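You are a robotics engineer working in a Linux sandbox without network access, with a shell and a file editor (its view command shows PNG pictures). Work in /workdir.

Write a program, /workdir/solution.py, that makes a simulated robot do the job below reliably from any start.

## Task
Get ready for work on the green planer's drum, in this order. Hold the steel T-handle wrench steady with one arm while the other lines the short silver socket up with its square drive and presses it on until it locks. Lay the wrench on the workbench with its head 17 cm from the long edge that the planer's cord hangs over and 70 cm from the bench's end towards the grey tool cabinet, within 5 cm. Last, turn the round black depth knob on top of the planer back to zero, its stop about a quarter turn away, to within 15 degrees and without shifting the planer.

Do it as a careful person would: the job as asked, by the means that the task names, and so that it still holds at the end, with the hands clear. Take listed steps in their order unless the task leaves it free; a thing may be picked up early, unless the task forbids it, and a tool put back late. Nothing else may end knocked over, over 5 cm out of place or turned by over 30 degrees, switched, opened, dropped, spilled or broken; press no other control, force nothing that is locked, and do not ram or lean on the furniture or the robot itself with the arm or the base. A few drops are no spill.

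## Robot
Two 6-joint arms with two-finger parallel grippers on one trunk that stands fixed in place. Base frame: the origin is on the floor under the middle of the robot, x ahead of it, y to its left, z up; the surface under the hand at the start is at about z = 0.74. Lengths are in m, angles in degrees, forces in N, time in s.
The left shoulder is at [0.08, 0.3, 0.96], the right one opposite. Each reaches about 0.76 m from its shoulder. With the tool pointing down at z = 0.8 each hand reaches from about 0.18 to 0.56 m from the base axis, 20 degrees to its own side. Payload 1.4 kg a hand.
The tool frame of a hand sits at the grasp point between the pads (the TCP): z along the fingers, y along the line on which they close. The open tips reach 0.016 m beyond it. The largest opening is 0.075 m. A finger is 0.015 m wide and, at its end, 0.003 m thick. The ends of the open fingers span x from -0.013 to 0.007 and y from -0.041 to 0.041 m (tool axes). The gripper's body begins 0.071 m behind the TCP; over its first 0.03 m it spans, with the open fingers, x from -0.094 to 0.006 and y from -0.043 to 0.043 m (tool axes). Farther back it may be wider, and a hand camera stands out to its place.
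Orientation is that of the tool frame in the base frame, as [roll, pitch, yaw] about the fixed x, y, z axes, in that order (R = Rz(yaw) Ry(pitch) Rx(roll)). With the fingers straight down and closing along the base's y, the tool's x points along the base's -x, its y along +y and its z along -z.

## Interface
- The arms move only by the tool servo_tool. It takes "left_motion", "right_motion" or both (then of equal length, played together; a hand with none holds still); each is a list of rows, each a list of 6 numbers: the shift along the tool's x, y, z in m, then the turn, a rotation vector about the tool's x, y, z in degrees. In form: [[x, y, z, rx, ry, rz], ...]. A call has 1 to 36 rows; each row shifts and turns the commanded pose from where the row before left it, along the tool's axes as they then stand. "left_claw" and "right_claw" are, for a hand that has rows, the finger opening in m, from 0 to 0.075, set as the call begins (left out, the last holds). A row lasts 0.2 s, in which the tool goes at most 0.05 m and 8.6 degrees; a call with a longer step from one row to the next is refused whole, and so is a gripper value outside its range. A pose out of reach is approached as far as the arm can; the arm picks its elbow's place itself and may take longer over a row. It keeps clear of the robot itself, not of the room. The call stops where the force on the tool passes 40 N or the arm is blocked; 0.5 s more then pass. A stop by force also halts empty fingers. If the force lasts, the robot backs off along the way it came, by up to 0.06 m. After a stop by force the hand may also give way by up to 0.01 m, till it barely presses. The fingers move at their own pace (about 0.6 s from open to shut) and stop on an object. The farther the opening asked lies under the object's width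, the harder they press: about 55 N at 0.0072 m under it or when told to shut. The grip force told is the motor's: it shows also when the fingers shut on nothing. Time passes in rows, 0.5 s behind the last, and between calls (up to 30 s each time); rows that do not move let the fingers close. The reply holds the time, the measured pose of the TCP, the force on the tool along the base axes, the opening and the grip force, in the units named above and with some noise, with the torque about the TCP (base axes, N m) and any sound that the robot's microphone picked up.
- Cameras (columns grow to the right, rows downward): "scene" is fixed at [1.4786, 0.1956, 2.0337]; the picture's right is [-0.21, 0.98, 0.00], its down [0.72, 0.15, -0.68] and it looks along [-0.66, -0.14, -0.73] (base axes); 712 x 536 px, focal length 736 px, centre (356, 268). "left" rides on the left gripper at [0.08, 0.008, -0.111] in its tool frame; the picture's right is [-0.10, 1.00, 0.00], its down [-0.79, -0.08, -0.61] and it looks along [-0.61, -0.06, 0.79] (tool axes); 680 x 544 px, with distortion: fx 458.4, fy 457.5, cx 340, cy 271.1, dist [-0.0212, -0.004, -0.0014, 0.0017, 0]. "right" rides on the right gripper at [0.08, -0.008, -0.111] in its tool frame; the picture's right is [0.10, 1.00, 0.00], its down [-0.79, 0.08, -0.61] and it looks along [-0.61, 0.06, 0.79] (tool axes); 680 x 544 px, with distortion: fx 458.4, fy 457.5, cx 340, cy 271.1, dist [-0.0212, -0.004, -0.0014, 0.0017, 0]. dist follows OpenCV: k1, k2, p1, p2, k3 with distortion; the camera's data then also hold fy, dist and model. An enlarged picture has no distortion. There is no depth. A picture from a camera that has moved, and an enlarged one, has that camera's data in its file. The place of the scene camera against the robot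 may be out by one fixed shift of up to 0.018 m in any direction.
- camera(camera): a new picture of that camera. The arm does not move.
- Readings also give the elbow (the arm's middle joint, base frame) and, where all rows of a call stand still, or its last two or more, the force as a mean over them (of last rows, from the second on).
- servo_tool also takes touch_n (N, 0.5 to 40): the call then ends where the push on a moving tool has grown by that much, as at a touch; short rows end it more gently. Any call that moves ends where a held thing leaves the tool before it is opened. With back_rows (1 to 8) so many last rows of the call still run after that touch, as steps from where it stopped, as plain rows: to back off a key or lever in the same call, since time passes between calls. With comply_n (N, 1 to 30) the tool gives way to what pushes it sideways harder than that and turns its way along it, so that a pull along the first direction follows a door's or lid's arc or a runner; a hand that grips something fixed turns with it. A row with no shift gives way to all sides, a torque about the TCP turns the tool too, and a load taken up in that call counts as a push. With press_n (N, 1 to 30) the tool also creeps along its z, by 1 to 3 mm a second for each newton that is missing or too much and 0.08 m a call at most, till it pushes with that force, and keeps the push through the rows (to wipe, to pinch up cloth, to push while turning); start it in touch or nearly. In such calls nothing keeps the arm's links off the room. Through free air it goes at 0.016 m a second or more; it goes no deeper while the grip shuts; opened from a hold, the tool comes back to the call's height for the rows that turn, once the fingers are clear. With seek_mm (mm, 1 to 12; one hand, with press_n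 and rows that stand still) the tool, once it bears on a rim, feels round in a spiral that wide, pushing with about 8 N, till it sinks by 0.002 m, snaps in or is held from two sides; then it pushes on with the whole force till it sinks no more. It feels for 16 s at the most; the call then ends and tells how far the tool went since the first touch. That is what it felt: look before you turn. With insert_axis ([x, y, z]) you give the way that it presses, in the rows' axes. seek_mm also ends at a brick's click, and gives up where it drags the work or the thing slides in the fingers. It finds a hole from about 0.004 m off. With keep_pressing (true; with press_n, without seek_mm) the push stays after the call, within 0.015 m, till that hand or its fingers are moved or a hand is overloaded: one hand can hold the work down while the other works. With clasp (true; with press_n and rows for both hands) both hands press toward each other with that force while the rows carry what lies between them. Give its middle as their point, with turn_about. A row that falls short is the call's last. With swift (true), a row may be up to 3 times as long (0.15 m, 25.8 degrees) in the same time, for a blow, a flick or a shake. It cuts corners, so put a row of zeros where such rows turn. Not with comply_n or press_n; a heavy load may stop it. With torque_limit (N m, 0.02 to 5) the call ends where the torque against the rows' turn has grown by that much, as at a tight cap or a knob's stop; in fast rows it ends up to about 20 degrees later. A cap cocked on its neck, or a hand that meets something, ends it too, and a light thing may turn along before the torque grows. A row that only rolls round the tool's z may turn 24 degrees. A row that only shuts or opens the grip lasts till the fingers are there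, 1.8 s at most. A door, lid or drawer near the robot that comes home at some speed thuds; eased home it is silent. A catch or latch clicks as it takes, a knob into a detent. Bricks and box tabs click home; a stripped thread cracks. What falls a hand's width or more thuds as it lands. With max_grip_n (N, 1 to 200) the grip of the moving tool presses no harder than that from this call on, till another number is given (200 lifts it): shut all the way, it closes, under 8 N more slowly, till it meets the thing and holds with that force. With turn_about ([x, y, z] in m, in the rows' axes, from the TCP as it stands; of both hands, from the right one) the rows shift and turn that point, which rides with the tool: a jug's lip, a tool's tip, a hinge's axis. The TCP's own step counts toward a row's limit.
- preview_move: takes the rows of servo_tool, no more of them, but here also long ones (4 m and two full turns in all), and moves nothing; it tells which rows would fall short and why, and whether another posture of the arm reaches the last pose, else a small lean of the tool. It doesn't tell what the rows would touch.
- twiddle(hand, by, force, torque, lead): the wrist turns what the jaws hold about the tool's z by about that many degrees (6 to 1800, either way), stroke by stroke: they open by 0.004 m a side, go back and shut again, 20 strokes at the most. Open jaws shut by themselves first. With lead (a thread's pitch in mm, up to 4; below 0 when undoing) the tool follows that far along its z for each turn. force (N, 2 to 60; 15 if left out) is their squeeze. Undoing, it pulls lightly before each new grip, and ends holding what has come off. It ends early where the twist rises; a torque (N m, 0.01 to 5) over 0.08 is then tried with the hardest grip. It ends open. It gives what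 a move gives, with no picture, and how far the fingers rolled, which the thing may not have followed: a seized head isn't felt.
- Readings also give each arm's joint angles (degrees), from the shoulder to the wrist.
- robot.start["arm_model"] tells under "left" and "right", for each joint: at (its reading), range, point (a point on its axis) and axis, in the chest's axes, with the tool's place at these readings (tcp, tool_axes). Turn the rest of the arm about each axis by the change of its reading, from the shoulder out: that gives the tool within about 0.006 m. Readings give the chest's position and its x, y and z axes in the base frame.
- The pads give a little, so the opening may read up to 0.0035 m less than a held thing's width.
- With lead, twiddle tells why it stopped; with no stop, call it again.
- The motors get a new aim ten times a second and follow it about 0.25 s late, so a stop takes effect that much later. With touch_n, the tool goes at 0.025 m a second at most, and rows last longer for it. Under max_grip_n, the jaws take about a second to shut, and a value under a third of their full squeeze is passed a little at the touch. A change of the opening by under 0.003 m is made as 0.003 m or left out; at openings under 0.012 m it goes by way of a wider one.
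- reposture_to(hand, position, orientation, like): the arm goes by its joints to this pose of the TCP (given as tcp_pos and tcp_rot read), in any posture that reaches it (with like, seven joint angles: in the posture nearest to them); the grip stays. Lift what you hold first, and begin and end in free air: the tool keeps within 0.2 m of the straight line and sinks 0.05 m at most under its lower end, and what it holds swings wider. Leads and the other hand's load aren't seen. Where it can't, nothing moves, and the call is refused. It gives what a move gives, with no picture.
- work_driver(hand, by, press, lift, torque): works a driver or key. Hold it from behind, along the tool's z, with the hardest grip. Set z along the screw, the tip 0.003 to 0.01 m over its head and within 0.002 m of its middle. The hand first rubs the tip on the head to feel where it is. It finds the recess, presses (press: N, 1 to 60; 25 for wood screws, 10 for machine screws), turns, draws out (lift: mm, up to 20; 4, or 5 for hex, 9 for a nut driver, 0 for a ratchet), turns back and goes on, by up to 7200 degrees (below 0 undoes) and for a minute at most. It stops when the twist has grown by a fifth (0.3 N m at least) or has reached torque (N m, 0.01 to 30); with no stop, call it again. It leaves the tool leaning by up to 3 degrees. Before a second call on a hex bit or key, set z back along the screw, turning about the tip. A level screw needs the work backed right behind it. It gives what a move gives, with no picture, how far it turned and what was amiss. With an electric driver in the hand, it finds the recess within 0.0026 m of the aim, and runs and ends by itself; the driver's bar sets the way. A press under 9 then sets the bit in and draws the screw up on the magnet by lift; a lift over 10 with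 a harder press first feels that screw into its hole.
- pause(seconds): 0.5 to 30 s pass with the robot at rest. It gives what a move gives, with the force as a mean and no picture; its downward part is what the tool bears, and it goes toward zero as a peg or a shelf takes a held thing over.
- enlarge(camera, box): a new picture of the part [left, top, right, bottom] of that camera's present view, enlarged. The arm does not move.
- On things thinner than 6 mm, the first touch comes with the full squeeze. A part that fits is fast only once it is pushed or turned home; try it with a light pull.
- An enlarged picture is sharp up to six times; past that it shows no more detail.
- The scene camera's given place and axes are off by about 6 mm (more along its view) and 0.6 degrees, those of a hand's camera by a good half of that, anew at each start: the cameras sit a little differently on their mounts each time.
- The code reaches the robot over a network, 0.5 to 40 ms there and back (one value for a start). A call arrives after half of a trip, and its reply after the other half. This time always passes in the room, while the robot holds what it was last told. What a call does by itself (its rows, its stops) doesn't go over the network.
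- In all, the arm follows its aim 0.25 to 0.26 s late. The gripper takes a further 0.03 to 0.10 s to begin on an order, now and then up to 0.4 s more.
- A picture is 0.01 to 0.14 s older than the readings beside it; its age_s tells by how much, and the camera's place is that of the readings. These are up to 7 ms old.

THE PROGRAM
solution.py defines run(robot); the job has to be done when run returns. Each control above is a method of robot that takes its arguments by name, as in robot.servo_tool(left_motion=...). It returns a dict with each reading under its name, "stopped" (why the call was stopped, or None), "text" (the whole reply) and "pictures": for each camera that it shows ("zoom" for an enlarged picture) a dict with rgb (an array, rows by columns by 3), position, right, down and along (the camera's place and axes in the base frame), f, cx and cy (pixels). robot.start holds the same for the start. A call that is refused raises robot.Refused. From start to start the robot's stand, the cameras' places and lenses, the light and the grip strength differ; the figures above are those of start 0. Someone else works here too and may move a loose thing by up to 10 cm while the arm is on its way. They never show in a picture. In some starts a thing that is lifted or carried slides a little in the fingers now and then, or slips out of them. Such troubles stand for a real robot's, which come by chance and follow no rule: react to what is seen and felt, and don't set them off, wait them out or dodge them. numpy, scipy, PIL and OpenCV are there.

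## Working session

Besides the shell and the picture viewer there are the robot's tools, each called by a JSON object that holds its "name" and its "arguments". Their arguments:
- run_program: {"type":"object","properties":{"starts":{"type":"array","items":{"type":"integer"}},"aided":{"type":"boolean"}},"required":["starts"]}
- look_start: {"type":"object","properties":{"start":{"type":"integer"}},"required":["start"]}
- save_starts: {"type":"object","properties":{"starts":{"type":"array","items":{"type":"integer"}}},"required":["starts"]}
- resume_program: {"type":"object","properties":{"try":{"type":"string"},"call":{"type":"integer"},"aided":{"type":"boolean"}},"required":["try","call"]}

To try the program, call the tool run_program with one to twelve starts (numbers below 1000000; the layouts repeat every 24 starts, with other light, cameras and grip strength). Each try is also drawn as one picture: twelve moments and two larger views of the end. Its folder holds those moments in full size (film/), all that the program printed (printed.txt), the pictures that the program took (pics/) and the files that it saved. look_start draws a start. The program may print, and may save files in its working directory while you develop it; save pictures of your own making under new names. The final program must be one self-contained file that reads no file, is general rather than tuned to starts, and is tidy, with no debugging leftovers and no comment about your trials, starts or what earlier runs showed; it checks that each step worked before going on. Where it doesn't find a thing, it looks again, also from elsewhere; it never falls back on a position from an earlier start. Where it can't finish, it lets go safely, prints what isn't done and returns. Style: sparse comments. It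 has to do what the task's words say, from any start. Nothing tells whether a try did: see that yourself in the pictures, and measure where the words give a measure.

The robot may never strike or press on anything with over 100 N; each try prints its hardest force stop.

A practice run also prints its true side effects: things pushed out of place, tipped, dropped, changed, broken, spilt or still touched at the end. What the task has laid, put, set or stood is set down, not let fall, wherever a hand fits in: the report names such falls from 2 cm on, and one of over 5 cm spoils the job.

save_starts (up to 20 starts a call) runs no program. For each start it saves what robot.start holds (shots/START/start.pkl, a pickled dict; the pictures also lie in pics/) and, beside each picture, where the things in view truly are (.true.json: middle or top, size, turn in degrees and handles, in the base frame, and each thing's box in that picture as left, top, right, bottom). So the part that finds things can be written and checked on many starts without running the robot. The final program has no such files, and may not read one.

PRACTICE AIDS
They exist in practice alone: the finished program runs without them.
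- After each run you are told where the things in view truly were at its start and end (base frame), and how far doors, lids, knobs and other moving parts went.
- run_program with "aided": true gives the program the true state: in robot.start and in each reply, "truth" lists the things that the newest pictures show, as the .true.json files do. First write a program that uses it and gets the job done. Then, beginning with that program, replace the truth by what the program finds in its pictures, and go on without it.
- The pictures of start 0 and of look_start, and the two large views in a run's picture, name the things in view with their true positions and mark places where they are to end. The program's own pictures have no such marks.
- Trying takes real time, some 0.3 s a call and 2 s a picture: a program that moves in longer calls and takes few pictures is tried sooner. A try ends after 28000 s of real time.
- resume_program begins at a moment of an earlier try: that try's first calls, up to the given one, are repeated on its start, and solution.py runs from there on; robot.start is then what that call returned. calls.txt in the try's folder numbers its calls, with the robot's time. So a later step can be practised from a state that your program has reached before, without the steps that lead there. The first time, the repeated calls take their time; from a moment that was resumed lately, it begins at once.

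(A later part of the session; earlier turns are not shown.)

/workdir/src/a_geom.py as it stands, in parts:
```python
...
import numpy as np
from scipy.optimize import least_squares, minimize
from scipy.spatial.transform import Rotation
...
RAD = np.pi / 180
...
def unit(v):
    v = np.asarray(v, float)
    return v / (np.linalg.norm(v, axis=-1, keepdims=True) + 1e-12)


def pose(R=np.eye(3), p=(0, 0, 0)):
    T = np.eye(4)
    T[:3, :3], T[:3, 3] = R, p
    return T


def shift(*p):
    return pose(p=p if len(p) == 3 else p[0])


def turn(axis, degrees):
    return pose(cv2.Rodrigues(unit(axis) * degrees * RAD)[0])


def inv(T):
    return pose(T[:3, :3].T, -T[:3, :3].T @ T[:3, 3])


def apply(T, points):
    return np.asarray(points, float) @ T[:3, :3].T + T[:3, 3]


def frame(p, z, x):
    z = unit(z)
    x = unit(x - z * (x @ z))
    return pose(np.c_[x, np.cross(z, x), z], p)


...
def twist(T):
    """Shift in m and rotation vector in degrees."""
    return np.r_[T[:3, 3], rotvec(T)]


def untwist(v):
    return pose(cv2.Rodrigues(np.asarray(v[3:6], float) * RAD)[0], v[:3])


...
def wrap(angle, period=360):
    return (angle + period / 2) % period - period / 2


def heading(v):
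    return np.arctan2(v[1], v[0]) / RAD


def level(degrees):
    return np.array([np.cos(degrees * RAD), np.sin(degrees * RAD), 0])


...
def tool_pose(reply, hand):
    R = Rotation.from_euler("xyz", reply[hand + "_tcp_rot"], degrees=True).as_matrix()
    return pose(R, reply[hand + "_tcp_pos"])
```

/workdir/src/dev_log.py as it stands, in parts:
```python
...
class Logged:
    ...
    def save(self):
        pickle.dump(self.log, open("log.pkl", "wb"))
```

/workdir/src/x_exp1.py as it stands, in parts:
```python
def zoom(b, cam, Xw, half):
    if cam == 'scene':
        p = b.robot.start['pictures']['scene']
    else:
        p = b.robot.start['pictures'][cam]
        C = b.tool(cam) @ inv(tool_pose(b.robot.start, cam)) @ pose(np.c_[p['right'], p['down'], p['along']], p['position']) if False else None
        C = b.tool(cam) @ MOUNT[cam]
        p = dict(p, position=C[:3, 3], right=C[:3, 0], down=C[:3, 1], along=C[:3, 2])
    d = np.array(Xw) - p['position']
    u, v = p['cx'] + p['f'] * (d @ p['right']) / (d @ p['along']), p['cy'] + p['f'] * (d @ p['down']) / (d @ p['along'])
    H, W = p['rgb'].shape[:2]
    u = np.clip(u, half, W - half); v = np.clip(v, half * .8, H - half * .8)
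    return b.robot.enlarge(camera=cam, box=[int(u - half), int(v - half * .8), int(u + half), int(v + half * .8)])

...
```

View /workdir/view/a.png

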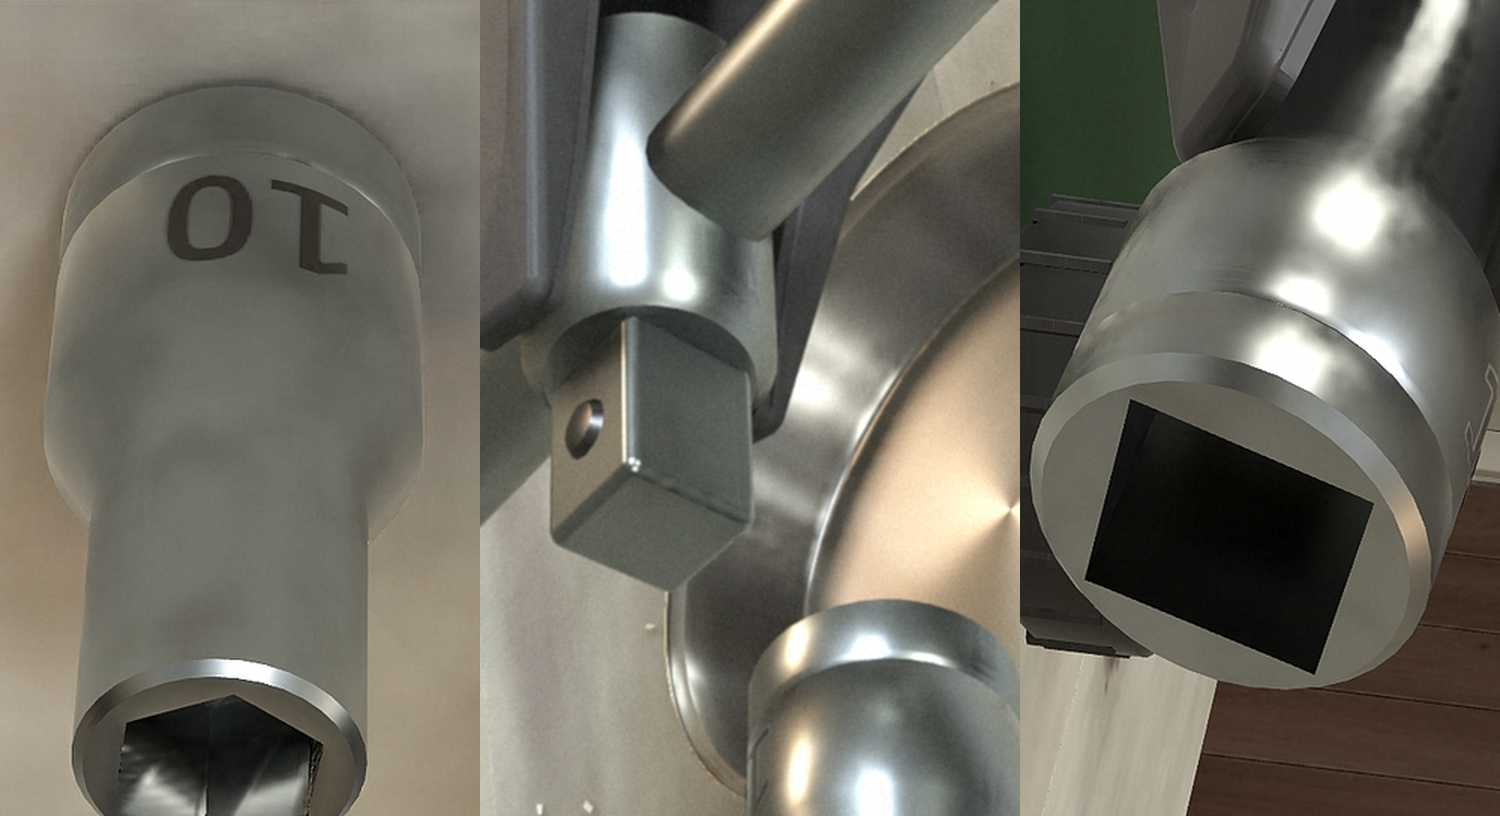

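```bash
cd /workdir; sed -i 's/^from scipy.optimize import least_squares, minimize/from scipy.ndimage import gaussian_filter1d, maximum_filter, uniform_filter1d\nfrom scipy.spatial import ConvexHull/' src/a_geom.py
cat > src/c_vision.py <<'EOF'


# ---------------------------------------------------------------- edge models

MM = 0.001


def hull(points):
    return np.unique(ConvexHull(points).equations.round(6), axis=0)


def moved_hull(T, planes):
    normals = planes[:, :3] @ T[:3, :3].T
    return np.c_[normals, planes[:, 3] - normals @ T[:3, 3]]


def hidden(points, eye, hulls):
    out = np.zeros(len(points), bool)
    for planes in hulls:
        depth = -(points @ planes[:, :3].T + planes[:, 3] + 0.00008)
        rate = (eye - points) @ planes[:, :3].T
        t = depth / np.where(abs(rate) < 1e-12, 1e-12, rate)
        enter = np.where(rate < 0, t, 0).max(1)
        out |= np.maximum(enter, 0) < np.minimum(np.where(rate >= 0, t, 1).min(1), 1)
    return out


class Shape:
    """Outline and crease edges of a rigid thing. Sizes are given in mm."""

    def __init__(self):
        self.cones, self.rings, self.lines, self.hulls = [], [], [], []

    def lathe(self, profile, rims=(), T=np.eye(4)):
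        """A convex body of revolution from (z, radius) pairs."""
        profile = np.array(profile) * MM
        self.cones += [(T, a, b) for a, b in zip(profile, profile[1:])]
        self.rings += [(T, z * MM, r * MM) for z, r in rims]
        a = np.arange(32) * np.pi / 16
        self.hulls.append(hull(apply(T, [(r * np.cos(t), r * np.sin(t), z) for z, r in profile for t in a])))
        return self

    def line(self, a, b):
        self.lines.append((np.array(a) * MM, np.array(b) * MM))
        return self

    def polygon(self, sides, across, z, start=0):
        r = across / 2 / np.cos(np.pi / sides)
        corners = [r * level(start + (i + 0.5) * 360 / sides) + z * Z for i in range(sides + 1)]
        for a, b in zip(corners, corners[1:]):
            self.line(a, b)
        return self

    def edges(self, eye, spacing, covers=()):
        """Points and directions along the edges that show from the eye."""
        points, tangents, lines = [], [], list(self.lines)
        for T, (z0, r0), (z1, r1) in self.cones:
            c = (eye - T[:3, 3]) @ T[:3, :3]
            k = (r0 + (r1 - r0) / (z1 - z0) * (c[2] - z0)) / np.hypot(c[0], c[1])
            if abs(k) < 0.95:
                for side in (-1, 1):
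                    u = level(heading(c) + side * np.arccos(k) / RAD)
                    lines.append(apply(T, [r0 * u + z0 * Z, r1 * u + z1 * Z]))
        for a, b in lines:
            n = int(np.linalg.norm(b - a) / spacing + 0.3)
            points.append(a + (b - a) * ((np.arange(n) + 0.5) / max(n, 1))[:, None])
            tangents.append(np.tile(unit(b - a), (n, 1)))
        for T, z, r in self.rings:
            a = np.linspace(0, 2 * np.pi, max(12, int(2 * np.pi * r / spacing)), endpoint=False)
            points.append(apply(T, np.c_[r * np.cos(a), r * np.sin(a), 0 * a + z]))
            tangents.append(np.c_[-np.sin(a), np.cos(a), 0 * a] @ T[:3, :3].T)
        points, tangents = np.vstack(points), np.vstack(tangents)
        facing = np.linalg.norm(np.cross(tangents, unit(eye - points)), axis=1)
        keep = ~hidden(points, eye, self.hulls + list(covers)) & (facing > 0.3)
        return points[keep], tangents[keep]


# ---------------------------------------------------------------- pictures and model fitting

BINS = 12


class View:
    """An undistorted picture with its camera's pose."""

    def __init__(self, picture, correction=np.eye(4)):
        self.f, self.centre = picture["f"], np.array([picture["cx"], picture["cy"]]) - 0.5
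        self.T = frame(picture["position"], picture["along"], np.array(picture["right"])) @ correction
        self.rgb = np.ascontiguousarray(picture["rgb"], np.uint8)
        self.size = np.array(self.rgb.shape[1::-1])
        mix = np.array([[0.3, 0.55, 0.15], [0.6, -0.6, 0], [0.3, 0.3, -0.6]], np.float32)
        self.tones = cv2.transform(22 * np.sqrt(self.rgb.astype(np.float32) + 8), mix)
        self.covers, self.blurred, self.maps = [], {}, {}

    def project(self, points):
        c = (np.asarray(points) - self.T[:3, 3]) @ self.T[:3, :3]
        return self.f * c[..., :2] / np.maximum(c[..., 2:], 1e-3) + self.centre

    def ray(self, pixel):
        return self.T[:3, :3] @ unit(np.r_[(np.asarray(pixel) - self.centre) / self.f, 1])

    def on_level(self, pixel, z):
        ray = self.ray(pixel)
        return self.T[:3, 3] + ray * (z - self.T[2, 3]) / ray[2]

    def holds(self, pixels, border=0):
        return np.all((pixels > border) & (pixels < self.size - 1 - border), axis=-1)

    def sample(self, image, pixels):
        p = np.asarray(pixels, np.float32)
        flat = p.reshape(len(p), -1, 2)
        out = cv2.remap(image, flat[..., 0], flat[..., 1], cv2.INTER_LINEAR, borderMode=cv2.BORDER_REPLICATE)
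        return out.reshape(p.shape[:-1] + image.shape[2:])

    def smooth(self, step):
        """The picture at a coarser scale, and the slope that its grain alone makes."""
        if step not in self.blurred:
            image = cv2.GaussianBlur(self.tones, (0, 0), 0.7 * step)
            slope = np.linalg.norm(image[::3, 2 * step::3] - image[::3, :-2 * step:3], axis=2) / 2
            self.blurred[step] = image, np.percentile(slope, 35) + 0.15
        return self.blurred[step]

    def strength(self, pixels, normals, reach, step, length):
        """How clearly an edge runs across each normal, from -reach to reach steps along it."""
        image, grain = self.smooth(step)
        along = normals[:, ::-1] * [1, -1]
        across = np.arange(-reach - 5, reach + 6) * step
        grid = (pixels[:, None, None] + across[:, None, None] * normals[:, None, None]
                + np.linspace(-0.5, 0.5, 7)[:, None] * length * along[:, None, None])
        line = self.sample(image, grid).mean(2)
        slope = np.linalg.norm(line[:, 2:] - line[:, :-2], axis=2) / 2
        peak = np.maximum(slope - uniform_filter1d(slope, 9, axis=1) - 0.3 * grain, 0)
        top = maximum_filter(peak, (1, 5))
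        return (peak / (top + 1.5 * grain))[:, 4:-4]

    def directions(self, step):
        """Maps, one for each direction, of how near an edge is."""
        if step not in self.maps:
            image, grain = self.smooth(step)
            small = image[::step, ::step]
            gx, gy = (cv2.Sobel(small, cv2.CV_32F, a, 1 - a) / 8 for a in (1, 0))
            xx, yy, xy = (gx * gx).sum(2), (gy * gy).sum(2), (gx * gy).sum(2)
            slope = np.sqrt(xx + yy)
            peak = np.maximum(slope - 0.9 * cv2.blur(slope, (5, 5)) - 0.3 * grain, 0)
            peak = peak / (peak + 1.5 * grain)
            angle = np.arctan2(2 * xy, xx - yy) / 2 / RAD
            maps = []
            for i in range(BINS):
                m = peak * np.exp(-(wrap(angle - i * 180 / BINS, 180) / 16) ** 2)
                m = cv2.GaussianBlur(cv2.dilate(m.astype(np.float32), np.ones((3, 3))), (0, 0), 0.8)
                maps.append(m - 0.6 * cv2.blur(m, (21, 21)))
            self.maps[step] = np.array(maps)
        return self.maps[step]

    def outline(self, shape, T, spacing):
        """Edge points of a shape at pose T: in its frame, in the picture, and their normals there."""
        back = inv(T)
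        eye = apply(back, self.T[:3, 3])
        pitch = spacing * np.linalg.norm(eye) / self.f
        points, tangents = shape.edges(eye, pitch, [moved_hull(back, c) for c in self.covers])
        pixels = self.project(apply(T, points))
        along = unit(self.project(apply(T, points + 1e-4 * tangents)) - pixels)
        return points, pixels, along[:, ::-1] * [1, -1]


def scan(view, shape, poses, reach, step, spacing, count, upright=False):
    """Slides each pose across the picture by up to reach (m); gives the best matches with their scores."""
    maps, found = view.directions(step), []
    for T in poses:
        centre = view.project(T[:3, 3])
        distance = np.linalg.norm(T[:3, 3] - view.T[:3, 3])
        r = int(reach * view.f / distance / step) + 1
        _, pixels, normals = view.outline(shape, T, spacing)
        near = view.holds(pixels, -r * step)
        if near.sum() < 8:
            continue
        total = np.zeros((2 * r + 1, 2 * r + 1), np.float32)
        bins = np.round(np.arctan2(normals[:, 1], normals[:, 0]) * BINS / np.pi).astype(int) % BINS
        for (u, v), b in zip(np.round(pixels[near] / step).astype(int) - r, bins[near]):
            part = maps[b, max(v, 0):max(v + 2 * r + 1, 0), max(u, 0):max(u + 2 * r + 1, 0)]
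            total[max(-v, 0):max(-v, 0) + part.shape[0], max(-u, 0):max(-u, 0) + part.shape[1]] += part
        rows, columns = np.nonzero(total == cv2.dilate(total, np.ones((5, 5))))
        for i in np.argsort(-total[rows, columns])[:3]:
            spot = centre + step * np.array([columns[i] - r, rows[i] - r])
            place = view.on_level(spot, T[2, 3]) if upright else view.T[:3, 3] + distance * view.ray(spot)
            found.append((total[rows[i], columns[i]] / near.sum(), pose(T[:3, :3], place)))
    best = []
    for score, T in sorted(found, key=lambda f: -f[0]):
        apart = [np.abs(view.project(apply(T, 0.015 * np.eye(3))) - view.project(apply(U, 0.015 * np.eye(3)))).max()
                 for _, U in best]
        if min(apart, default=np.inf) > 3 * step:
            best.append((score, T))
        if len(best) == count:
            break
    return best


def edge_terms(view, shape, T, spacing, reach, step):
    """Edge strengths near the shape's outline, and how a small change of pose moves along them."""
    points, pixels, normals = view.outline(shape, T, spacing)
    seen = view.holds(pixels, 3)
    points, pixels, normals = points[seen], pixels[seen], normals[seen]
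    if len(points) < 8:
        return np.zeros((8, 6)), np.zeros((8, 2 * reach + 1)), np.zeros((8, 2))
    c = apply(inv(view.T) @ T, points)
    pull = view.f / c[:, 2:] * np.c_[normals, -(normals * c[:, :2]).sum(1) / c[:, 2]] @ (inv(view.T) @ T)[:3, :3]
    J = np.c_[pull, np.cross(points, pull) * RAD] / step
    return J, view.strength(pixels, normals, reach, step, spacing), pixels


class Fit:
    def __init__(self, T, score, information):
        self.T, self.score, self.information = T, score, information


def refine(view, shape, T, prior, spread, spacing=14, steps=(3, 2, 1)):
    """Pulls a pose onto the picture's edges. spread: the prior's deviation along and about the shape's axes."""
    rng, spread = np.random.default_rng(0), np.asarray(spread, float)
    for step in steps:
        J, strength, _ = edge_terms(view, shape, T, spacing, 7, step)
        offset = twist(inv(prior) @ T)
        root = np.linalg.cholesky(np.linalg.inv(J.T @ J / len(J) / 1.2 ** 2 + np.diag(spread ** -2)))
        best, rows = np.zeros(6), np.arange(len(J))
        for size, blur in ((1.0, 1.0), (0.6, 0.8), (0.35, 0.6), (0.2, 0.5), (0.1, 0.5)):
            table = np.pad(gaussian_filter1d(strength, blur, axis=1), ((0, 0), (1, 2)))
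            trials = best + np.r_[np.zeros((1, 6)), size * rng.standard_normal((400, 6)) @ root.T]
            at = np.clip(trials @ J.T + 8, 0, 16)
            i = at.astype(int)
            value = (table[rows, i] * (i + 1 - at) + table[rows, i + 1] * (at - i)).mean(1)
            value -= 0.004 * (((offset + trials) / spread) ** 2).sum(1)
            best = trials[np.argsort(-value)[:6]].mean(0)
        T = T @ untwist(best)
    for _ in range(4):
        J, strength, _ = edge_terms(view, shape, T, spacing, 3, steps[-1])
        rows = np.arange(len(J))
        i = 1 + (strength * np.exp(-np.arange(-3, 4) ** 2 / 10))[:, 1:-1].argmax(1)
        a, b, c = (strength[rows, i + k] for k in (-1, 0, 1))
        miss = i - 3 + np.clip((c - a) / (2 * np.maximum(2 * b - a - c, 1e-3)), -1, 1)
        weight = b ** 2 / (1 + (miss / 0.8) ** 2)
        information = (J.T * weight) @ J
        offset = twist(inv(prior) @ T)
        T = T @ untwist(np.linalg.solve(information + np.diag(spread ** -2),
                                        (J.T * weight) @ miss - offset / spread ** 2))
    score = np.mean(b * np.exp(-miss ** 2 / 2)) - 0.004 * ((offset / spread) ** 2).sum()
    return Fit(T, score, information)
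EOF
cat > dev.py <<'EOF'
import json,pickle,sys,time,glob,os
from PIL import Image
for f in ('a_geom','b_body','c_vision','d_shapes'):
    if os.path.exists(f'/workdir/src/{f}.py'): exec(open(f'/workdir/src/{f}.py').read())
np.set_printoptions(precision=2,suppress=True,linewidth=170)
def pic(path):
    p=json.load(open(path[:-4]+'.json')); p={k:(np.array(v) if isinstance(v,list) else v) for k,v in p.items()}
    p['rgb']=np.array(Image.open(path).convert('RGB')); return p
def draw(view,items,scale=1,crop=None,text=''):
    im=cv2.resize(view.rgb,None,fx=scale,fy=scale,interpolation=cv2.INTER_CUBIC)
    for k,(shape,T) in enumerate(items):
        _,px,n=view.outline(shape,T,7/scale)
        for p in px: cv2.circle(im,tuple((((p+.5)*scale-.5)*8).round().clip(-1e6,1e6).astype(int).tolist()),7,[(255,0,0),(0,255,0),(0,100,255),(255,0,255)][k%4],-1,cv2.LINE_AA,3)
    if crop: im=im[int(crop[1]*scale):int(crop[3]*scale),int(crop[0]*scale):int(crop[2]*scale)].copy()
    cv2.putText(im,text,(4,18),0,0.6,(255,0,255),2)
    return im
def sheet(ims,cols,out='view/a.png',width=1800):
    h=max(i.shape[0] for i in ims); w=max(i.shape[1] for i in ims); rows=-(-len(ims)//cols)
    W=np.zeros((h*rows,w*cols,3),np.uint8)
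    for k,i in enumerate(ims): W[k//cols*h:k//cols*h+i.shape[0],k%cols*w:k%cols*w+i.shape[1]]=i
    if W.shape[1]>width: W=cv2.resize(W,None,fx=width/W.shape[1],fy=width/W.shape[1],interpolation=cv2.INTER_AREA)
    Image.fromarray(W).save(out)
def tw(T): return (twist(T)*[1e3,1e3,1e3,1,1,1]).round(2)
def pictures_of(run):
    """(file, log index, reply with latest readings and truth) for each picture taken"""
    log=pickle.load(open(f'runs/{run}/log.pkl','rb'))
    files=sorted((f for f in glob.glob(f'runs/{run}/pics/*.png') if not os.path.basename(f).startswith('000')),key=lambda f:int(os.path.basename(f).split('_')[0]))
    out=[];state={};truth={}
    for i,(n,kw,o) in enumerate(log):
        if 'left_tcp_pos' in o: state=o
        truth=dict(truth,**{t['name']:t for t in o.get('truth') or []})
        if n in('camera','enlarge'): out.append([None,i,kw['camera'],state,truth])
    files=files[len(files)-len(out):]
    for o,f in zip(out,files): o[0]=f
    return out
EOF
cat > g1.py <<'EOF'
exec(open('dev.py').read())
SP=dict(R=11,c0=1,g0=5,g1=7,w=18,n=25,r=7.5,top=44,c1=.8,sq=12.9,hx=10.2)
def socket(P,square=True,hexa=None):
    g=type('g',(),P)
    s=Shape().lathe([(0,g.R-g.c0),(g.c0,g.R),(g.w,g.R),(g.n,g.r)],[(0,g.R-g.c0),(g.c0,g.R),(g.g0,g.R),(g.g1,g.R)])
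    s.lathe([(g.n,g.r),(g.top-g.c1,g.r),(g.top,g.r-g.c1)],[(g.top-g.c1,g.r),(g.top,g.r-g.c1)])
    if square: s.polygon(4,g.sq,0)
    if hexa is not None: s.polygon(6,g.hx,g.top,hexa)
    return s
if __name__=='__main__':
  ims=[];res={}
  for run,nums in (('006_start0',(3,11,23)),('007_start0',(106,122,131))):
    for f,i,cam,st,tr in pictures_of(run):
        n=int(os.path.basename(f)[:3])
        if n not in nums: continue
        v=View(pic(f)); c=np.array(tr['ten millimetre socket']['centre'])
        if run[:3]=='006': T0=shift(c-0.022*Z)
        else: T0=tool_pose(st,'left')@turn(Y,25)@shift(0,0,0.042)@turn(X,180)
        S=socket(SP); t=time.time()
        H=[T0@turn(Z,a) for a in (range(0,90,10) if n>120 else [0])]
        c=scan(v,S,H,0.02,4,14,6)
        fits=[refine(v,S,T,T,[.005,.005,.005,4,4,10],steps=(4,3,2,1)) for s,T in c]
        b=max(fits,key=lambda f:f.score)
        print(n,[round(float(s),2) for s,T in c],[round(f.score,2) for f in fits],tw(inv(T0)@b.T),time.time()-t)
        ims.append(draw(v,[(S,b.T)],text=str(n))); res[f]=b.T
  sheet(ims,3); pickle.dump(res,open('view/sock.pkl','wb'))
EOF
python3 g1.py
```

```text
3 [0.33, 0.31, 0.1] [np.float64(0.33), np.float64(0.37), np.float64(0.18)] [ 8.1   0.65  6.85  0.65 -2.42 -0.  ] 0.16442298889160156
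11 [0.33, 0.07, 0.07] [np.float64(0.34), np.float64(0.11), np.float64(0.09)] [ 9.46  0.18  0.29  0.71  1.02 -0.  ] 0.16567254066467285
23 [0.39, 0.22, 0.11] [np.float64(0.45), np.float64(0.3), np.float64(0.15)] [6.84 0.53 2.45 0.46 3.38 0.  ] 0.153839111328125
106 [0.21, 0.18, 0.15] [np.float64(0.44), np.float64(0.26), np.float64(0.22)] [-12.19   0.25   8.13  -0.36   4.18  -0.  ] 0.1257166862487793
122 [0.22, 0.2, 0.19, 0.19, 0.18, 0.18] [np.float64(0.3), np.float64(0.19), np.float64(0.23), np.float64(0.23), np.float64(0.18), np.float64(0.17)] [-7.64  8.14 10.27 -1.15  5.54 78.47] 0.40906715393066406
131 [0.26, 0.25, 0.23, 0.22, 0.2, 0.2] [np.float64(0.24), np.float64(0.24), np.float64(0.25), np.float64(0.24), np.float64(0.22), np.float64(0.22)] [-3.34  5.46  0.61  0.58  2.45 79.28] 0.39599132537841797
```

View /workdir/view/a.png

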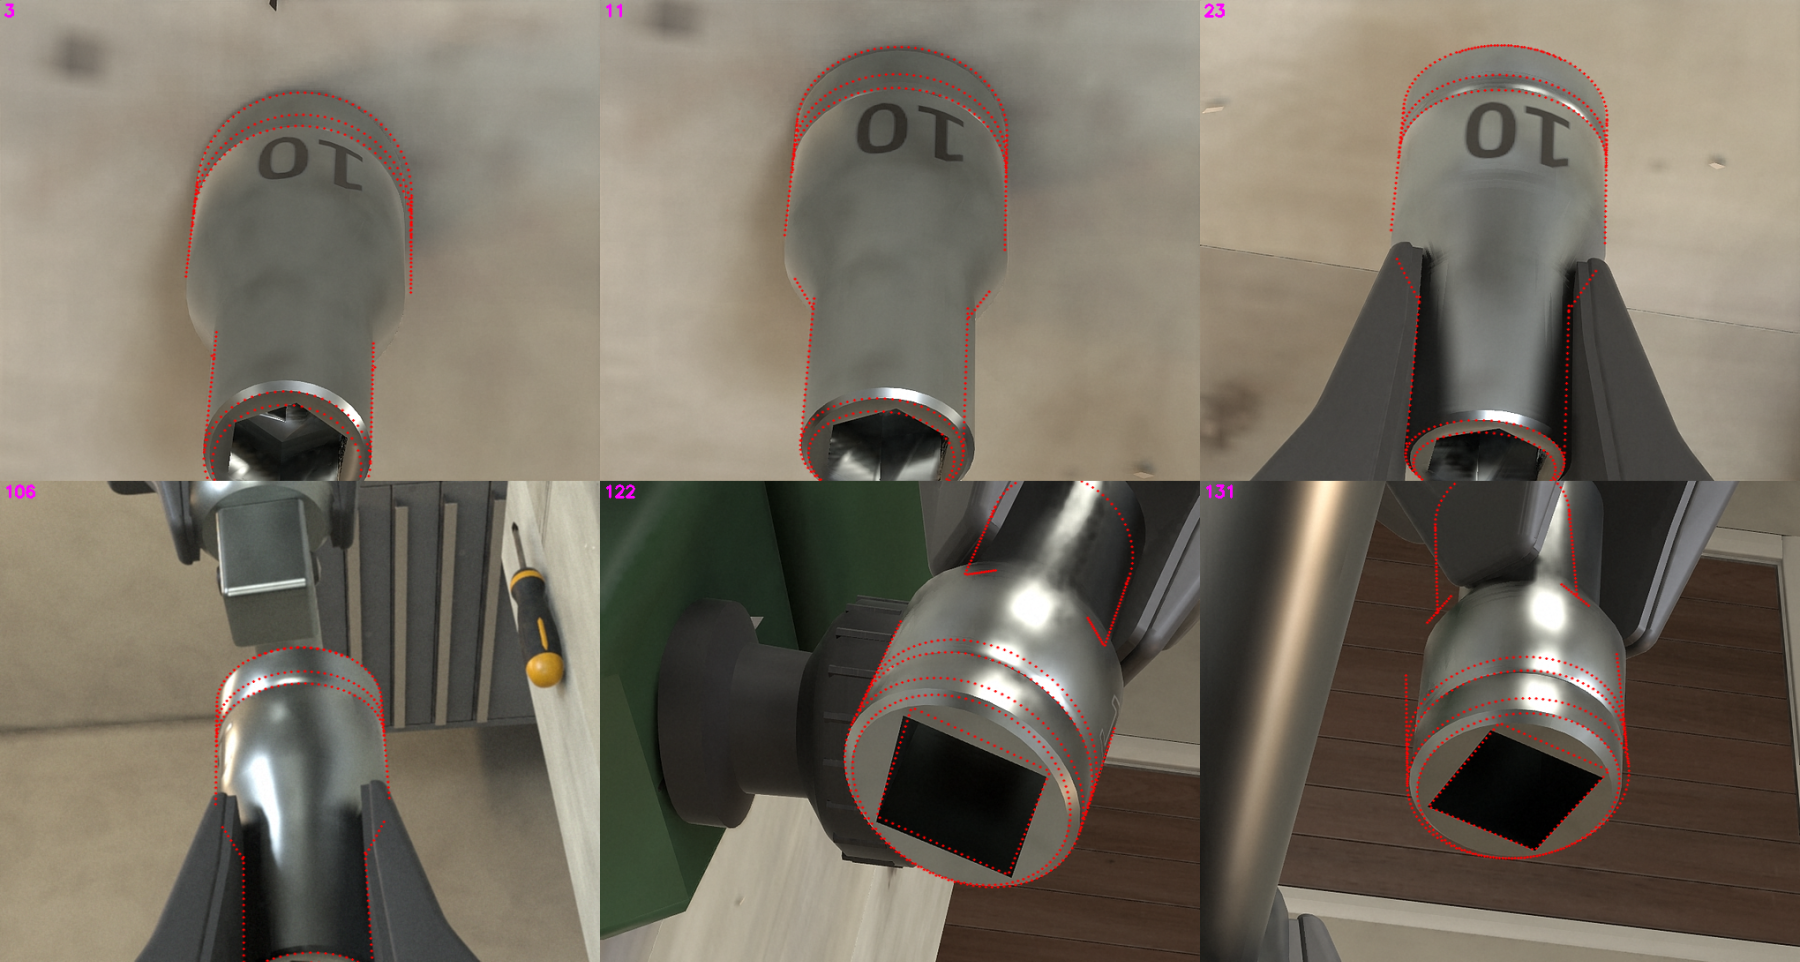

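```bash
cd /workdir; cat > g2.py <<'EOF'
exec(open('g1.py').read().split("if __name__")[0])
def socket(P,mouth):
    g=type('g',(),P)
    s=Shape().lathe([(0,g.R-g.c0),(g.c0z,g.R),(g.w,g.R),(g.n,g.r)],[(0,g.R-g.c0),(g.c0z,g.R),(g.g0 if mouth else g.g1,g.R),(g.w,g.R)][:4 if mouth else 3])
    s.lathe([(g.n,g.r),(g.top-g.c1z,g.r),(g.top,g.r-g.c1)],[(g.top-g.c1z,g.r),(g.top,g.r-g.c1)])
    s.polygon(4,g.sq,0)
    return s
P=dict(R=11,c0=1,c0z=1,g0=5,g1=7,w=20,n=26,r=7.8,top=44,c1=.8,c1z=.8,sq=13.7)
def fingers(T,w):
    return [hull(apply(T,np.array([(x,s*(w/2*1e3+y),z) for x,y,z in [(6,0,16),(6,3,16),(-10,0,16),(-10,3,16),(7,0,-70),(7,25,-70),(-55,0,-70),(-55,20,-70)]])*MM)) for s in (-1,1)]
D=[]
for run,nums in (('006_start0',(3,11,19,23,67,72,80,84)),('007_start0',(106,111,117,122,131))):
    for f,i,cam,st,tr in pictures_of(run):
        n=int(os.path.basename(f)[:3])
        if n not in nums: continue
        v=View(pic(f)); c=np.array(tr['ten millimetre socket']['centre'])
        if run[:3]=='006': T0=shift(c-0.022*Z)
        else: T0=tool_pose(st,'left')@turn(Y,25)@shift(0,0,0.042)@turn(X,180)
        if n>120: T0=T0@turn(Z,79)
        D.append([n,v,T0,None])
def glob_fit(P):
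    for d in D:
        n,v,T0,_=d; S=socket(P,n>120)
        c=scan(v,S,[T0@turn(Y,a) for a in (-5,0,5)],0.02,4,14,6)
        d[3]=max([refine(v,S,T,T,[.005,.005,.005,4,4,10],steps=(4,3,2,1)) for s,T in c],key=lambda f:f.score).T
def total(P,keep=False,steps=(2,1)):
    out=[]; SS=[socket(P,0),socket(P,1)]
    for d in D:
        f=refine(d[1],SS[d[0]>120],d[3],d[3],[.01,.01,.01,8,8,10],steps=steps,spacing=10)
        out.append(f.score)
        if keep: d[3]=f.T
    return np.array(out)
for rnd,h in enumerate((.3,.2,.12,.06,.03)):
    if rnd<3: glob_fit(P)
    for k in P:
        if k=='top': continue
        hh=h*(3 if k in('w','n','g0','g1') else 1)
        vals=P[k]+hh*np.arange(-2,3)
        sc=[total(dict(P,**{k:x})).sum() for x in vals]
        P[k]=round(float(vals[np.argmax(sc)]),3); total(P,True)
    print(P,total(P,True),flush=True)
sheet([draw(v,[(socket(P,n>120),T)],text=str(n)) for n,v,_,T in D if n in (11,23,72,111,122,131)],3)
EOF
time python3 g2.py
```

```text
{'R': 11.0, 'c0': 1.0, 'c0z': 1.0, 'g0': 5.9, 'g1': 7.0, 'w': 19.1, 'n': 24.2, 'r': 7.8, 'top': 44, 'c1': 0.5, 'c1z': 0.8, 'sq': 13.1} [0.68 0.71 0.68 0.65 0.57 0.48 0.44 0.54 0.55 0.57 0.58 0.61 0.67]
{'R': 10.8, 'c0': 1.0, 'c0z': 1.0, 'g0': 5.9, 'g1': 7.0, 'w': 20.3, 'n': 23.0, 'r': 7.6, 'top': 44, 'c1': 0.5, 'c1z': 0.8, 'sq': 12.9} [0.66 0.68 0.66 0.71 0.55 0.57 0.58 0.62 0.56 0.61 0.62 0.63 0.67]
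{'R': 10.8, 'c0': 0.88, 'c0z': 1.0, 'g0': 5.9, 'g1': 7.0, 'w': 19.58, 'n': 22.64, 'r': 7.6, 'top': 44, 'c1': 0.5, 'c1z': 0.68, 'sq': 13.02} [0.51 0.68 0.68 0.72 0.59 0.59 0.59 0.63 0.57 0.63 0.66 0.66 0.7 ]
{'R': 10.8, 'c0': 0.94, 'c0z': 1.0, 'g0': 6.08, 'g1': 7.0, 'w': 19.4, 'n': 22.28, 'r': 7.6, 'top': 44, 'c1': 0.56, 'c1z': 0.62, 'sq': 13.02} [0.53 0.7  0.69 0.7  0.59 0.59 0.59 0.63 0.59 0.63 0.65 0.71 0.72]
{'R': 10.8, 'c0': 0.91, 'c0z': 1.0, 'g0': 6.08, 'g1': 7.09, 'w': 19.31, 'n': 22.28, 'r': 7.66, 'top': 44, 'c1': 0.53, 'c1z': 0.65, 'sq': 12.99} [0.48 0.74 0.72 0.73 0.62 0.59 0.62 0.62 0.55 0.65 0.62 0.72 0.73]
real	2m4.729s
user	3m37.439s
sys	0m0.367s
```

View /workdir/view/a.png

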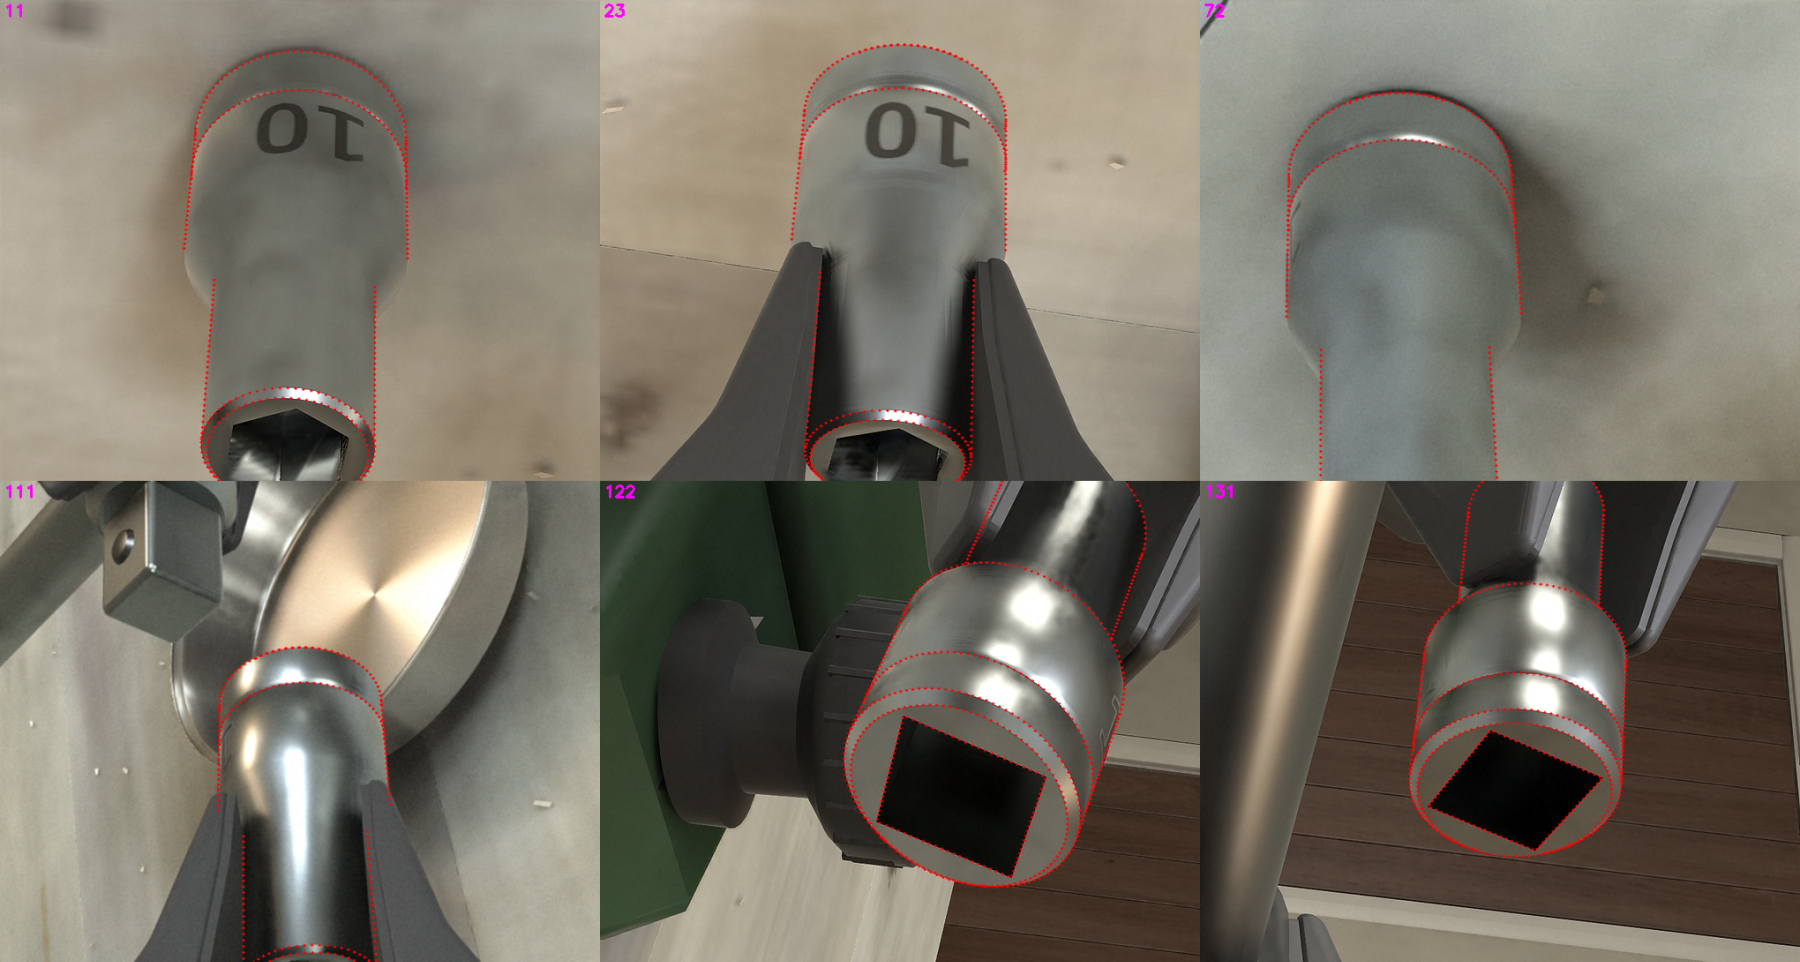

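```bash
cd /workdir; python3 - <<'EOF'
s=open('src/c_vision.py').read()
s=s.replace('''self.cones, self.rings, self.lines, self.hulls = [], [], [], []''','''self.cones, self.rings, self.lines, self.fillets, self.hulls = [], [], [], [], []''')
s=s.replace('''    def edges(self, eye''','''    def peg(self, across, z0, z1, rounding):
        """A square peg with rounded edges."""
        h, r, corners = (across / 2 - rounding) * MM, rounding * MM, []
        for a in range(0, 360, 90):
            u, v = level(a), level(a + 90)
            foot, tip = h * (u + v) + z0 * MM * Z, h * (u + v) + (z1 * MM - r) * Z
            self.fillets += [(foot, tip, u, v, r), (tip - 2 * h * v, tip, u, Z, r)]
            corners += [foot + r * u, foot + r * v, tip + r * u, tip + r * v, tip + r * Z]
        self.hulls.append(hull(corners))
        return self.polygon(4, across, z0)

    def edges(self, eye''')
s=s.replace('''        for a, b in lines:
''','''        for a, b, u, v, r in self.fillets:
            n = unit(np.cross(b - a, eye - a))
            n = n * np.sign(n @ (u + v)) if (n @ u) * (n @ v) > 0 else unit(u + v)
            lines.append((a + r * n, b + r * n))
        for a, b in lines:
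''')
open('src/c_vision.py','w').write(s)
EOF
cat > g3.py <<'EOF'
exec(open('dev.py').read())
cv2.setNumThreads(1)
def wrench(P):
    g=type('g',(),P)
    s=Shape().lathe([(g.z0,g.R-g.c0),(g.z0+g.c0,g.R),(g.z1-g.c1z,g.R),(g.z1,g.R-g.c1)],[(g.z0,g.R-g.c0),(g.z0+g.c0,g.R),(g.z1,g.R-g.c1)])
    s.peg(g.sq,g.z1,g.tip,g.rho).polygon(4,g.rec,g.z0)
    s.lathe([(-50,g.rb),(50,g.rb)],T=turn(Y,90))
    for sg in (-1,1):
        pts=[(sg*np.sqrt(g.R**2-(g.rb*np.cos(t))**2),g.rb*np.cos(t),g.rb*np.sin(t)) for t in np.linspace(0,2*np.pi,13)]
        for a,b in zip(pts,pts[1:]): s.line(np.array(a)*1.01,np.array(b)*1.01)
    return s
P=dict(R=11,c0=1,z0=-16,z1=17,c1=2,c1z=2,sq=12.7,tip=32,rho=.6,rec=9.7,rb=6.25)
def fingers(T,w):
    return [hull(apply(T,np.array([(x,s*(w/2*1e3+y),z) for x,y,z in [(6,0,16),(6,3,16),(-10,0,16),(-10,3,16),(7,0,-70),(7,25,-70),(-55,0,-70),(-55,20,-70)]])*MM)) for s in (-1,1)]
def truthW(tr):
    b=np.array(tr['t-handle bar']['axis']); c=np.array(tr['t-handle bar']['centre']); h=np.array(tr['sliding t-handle']['centre']); t=tr['sliding t-handle']['tilt']
    side=unit(np.cross(Z,b)); side*=np.sign(side@(h-c))
    return frame(c,side*np.sin(t*RAD)+Z*np.cos(t*RAD),b)
D=[]
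for run,nums in (('006_start0',(38,46,54,102)),('007_start0',(105,110,116,107))):
    for f,i,cam,st,tr in pictures_of(run):
        n=int(os.path.basename(f)[:3])
        if n in nums: D.append([n,View(pic(f)),truthW(tr),None])
for n in (8,1): D.append([n,View(pic(f'runs/004_start0/pics/00{n}_zoom.png')),D[0][2],None])
def glob_fit(P):
    S=wrench(P)
    for d in D:
        n,v,T0,_=d; k=2 if n in(107,1) else 4
        c=scan(v,S,[T0@turn(Y,a)@turn(X,b)@turn(Z,e) for a in (-5,0,5) for b in (-5,0,5) for e in (-4,4)],0.03,k,3*k,8)
        d[3]=max([refine(v,S,T,T,[.008,.008,.008,4,4,4],steps=(k,2,1),spacing=3*k) for s,T in c],key=lambda f:f.score).T
def total(P,keep=False,steps=(2,1)):
    out=[]; S=wrench(P)
    for d in D:
        f=refine(d[1],S,d[3],d[3],[.01,.01,.01,8,8,10],steps=steps,spacing=10)
        out.append(f.score)
        if keep: d[3]=f.T
    return np.array(out)
if __name__=='__main__':
  for rnd,h in enumerate((.3,.3,.2,.12,.06,.03)):
    if rnd<4: glob_fit(P)
    for k in P:
        if k=='R': continue
        hh=h*(2.5 if k in('z0','z1','tip','c1z') else 1)
        vals=np.array([x for x in P[k]+hh*np.arange(-2,3) if k!='rho' or x>0.05])
        sc=[total(dict(P,**{k:x})).sum() for x in vals]
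        P[k]=round(float(vals[np.argmax(sc)]),3); total(P,True)
    print(P,total(P,True),flush=True)
  sheet([draw(v,[(wrench(P),T)],text=str(n)) for n,v,_,T in D if n in (46,102,105,110,116,8)],3)
EOF
export OMP_NUM_THREADS=1 OPENBLAS_NUM_THREADS=1; time python3 g3.py
```

```text
{'R': 11, 'c0': 1.0, 'z0': -16.75, 'z1': 16.25, 'c1': 2.0, 'c1z': 0.5, 'sq': 12.4, 'tip': 31.25, 'rho': 0.9, 'rec': 9.1, 'rb': 6.25} [0.68 0.59 0.65 0.59 0.5  0.61 0.44 0.46 0.61 0.74]
{'R': 11, 'c0': 1.0, 'z0': -16.75, 'z1': 15.5, 'c1': 2.0, 'c1z': -1.0, 'sq': 12.4, 'tip': 30.5, 'rho': 1.2, 'rec': 9.1, 'rb': 6.25} [0.68 0.57 0.65 0.64 0.5  0.6  0.52 0.53 0.64 0.74]
{'R': 11, 'c0': 1.0, 'z0': -16.75, 'z1': 15.0, 'c1': 1.6, 'c1z': -0.5, 'sq': 12.6, 'tip': 30.5, 'rho': 1.2, 'rec': 8.9, 'rb': 6.25} [0.68 0.59 0.65 0.32 0.48 0.59 0.53 0.55 0.68 0.75]
{'R': 11, 'c0': 1.0, 'z0': -16.75, 'z1': 14.4, 'c1': 1.36, 'c1z': -0.2, 'sq': 12.72, 'tip': 30.8, 'rho': 1.44, 'rec': 8.9, 'rb': 6.37} [0.79 0.69 0.66 0.31 0.54 0.59 0.55 0.53 0.65 0.75]
{'R': 11, 'c0': 1.06, 'z0': -17.05, 'z1': 14.25, 'c1': 1.24, 'c1z': -0.2, 'sq': 12.84, 'tip': 31.1, 'rho': 1.56, 'rec': 8.96, 'rb': 6.37} [0.83 0.73 0.73 0.31 0.56 0.61 0.56 0.53 0.69 0.75]
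{'R': 11, 'c0': 1.03, 'z0': -17.125, 'z1': 14.25, 'c1': 1.18, 'c1z': -0.125, 'sq': 12.9, 'tip': 31.175, 'rho': 1.62, 'rec': 9.02, 'rb': 6.34} [0.83 0.73 0.76 0.32 0.57 0.62 0.56 0.54 0.73 0.75]<string>:70: RuntimeWarning: divide by zero encountered in scalar divide

real	1m51.852s
user	1m51.700s
sys	0m0.100s
```

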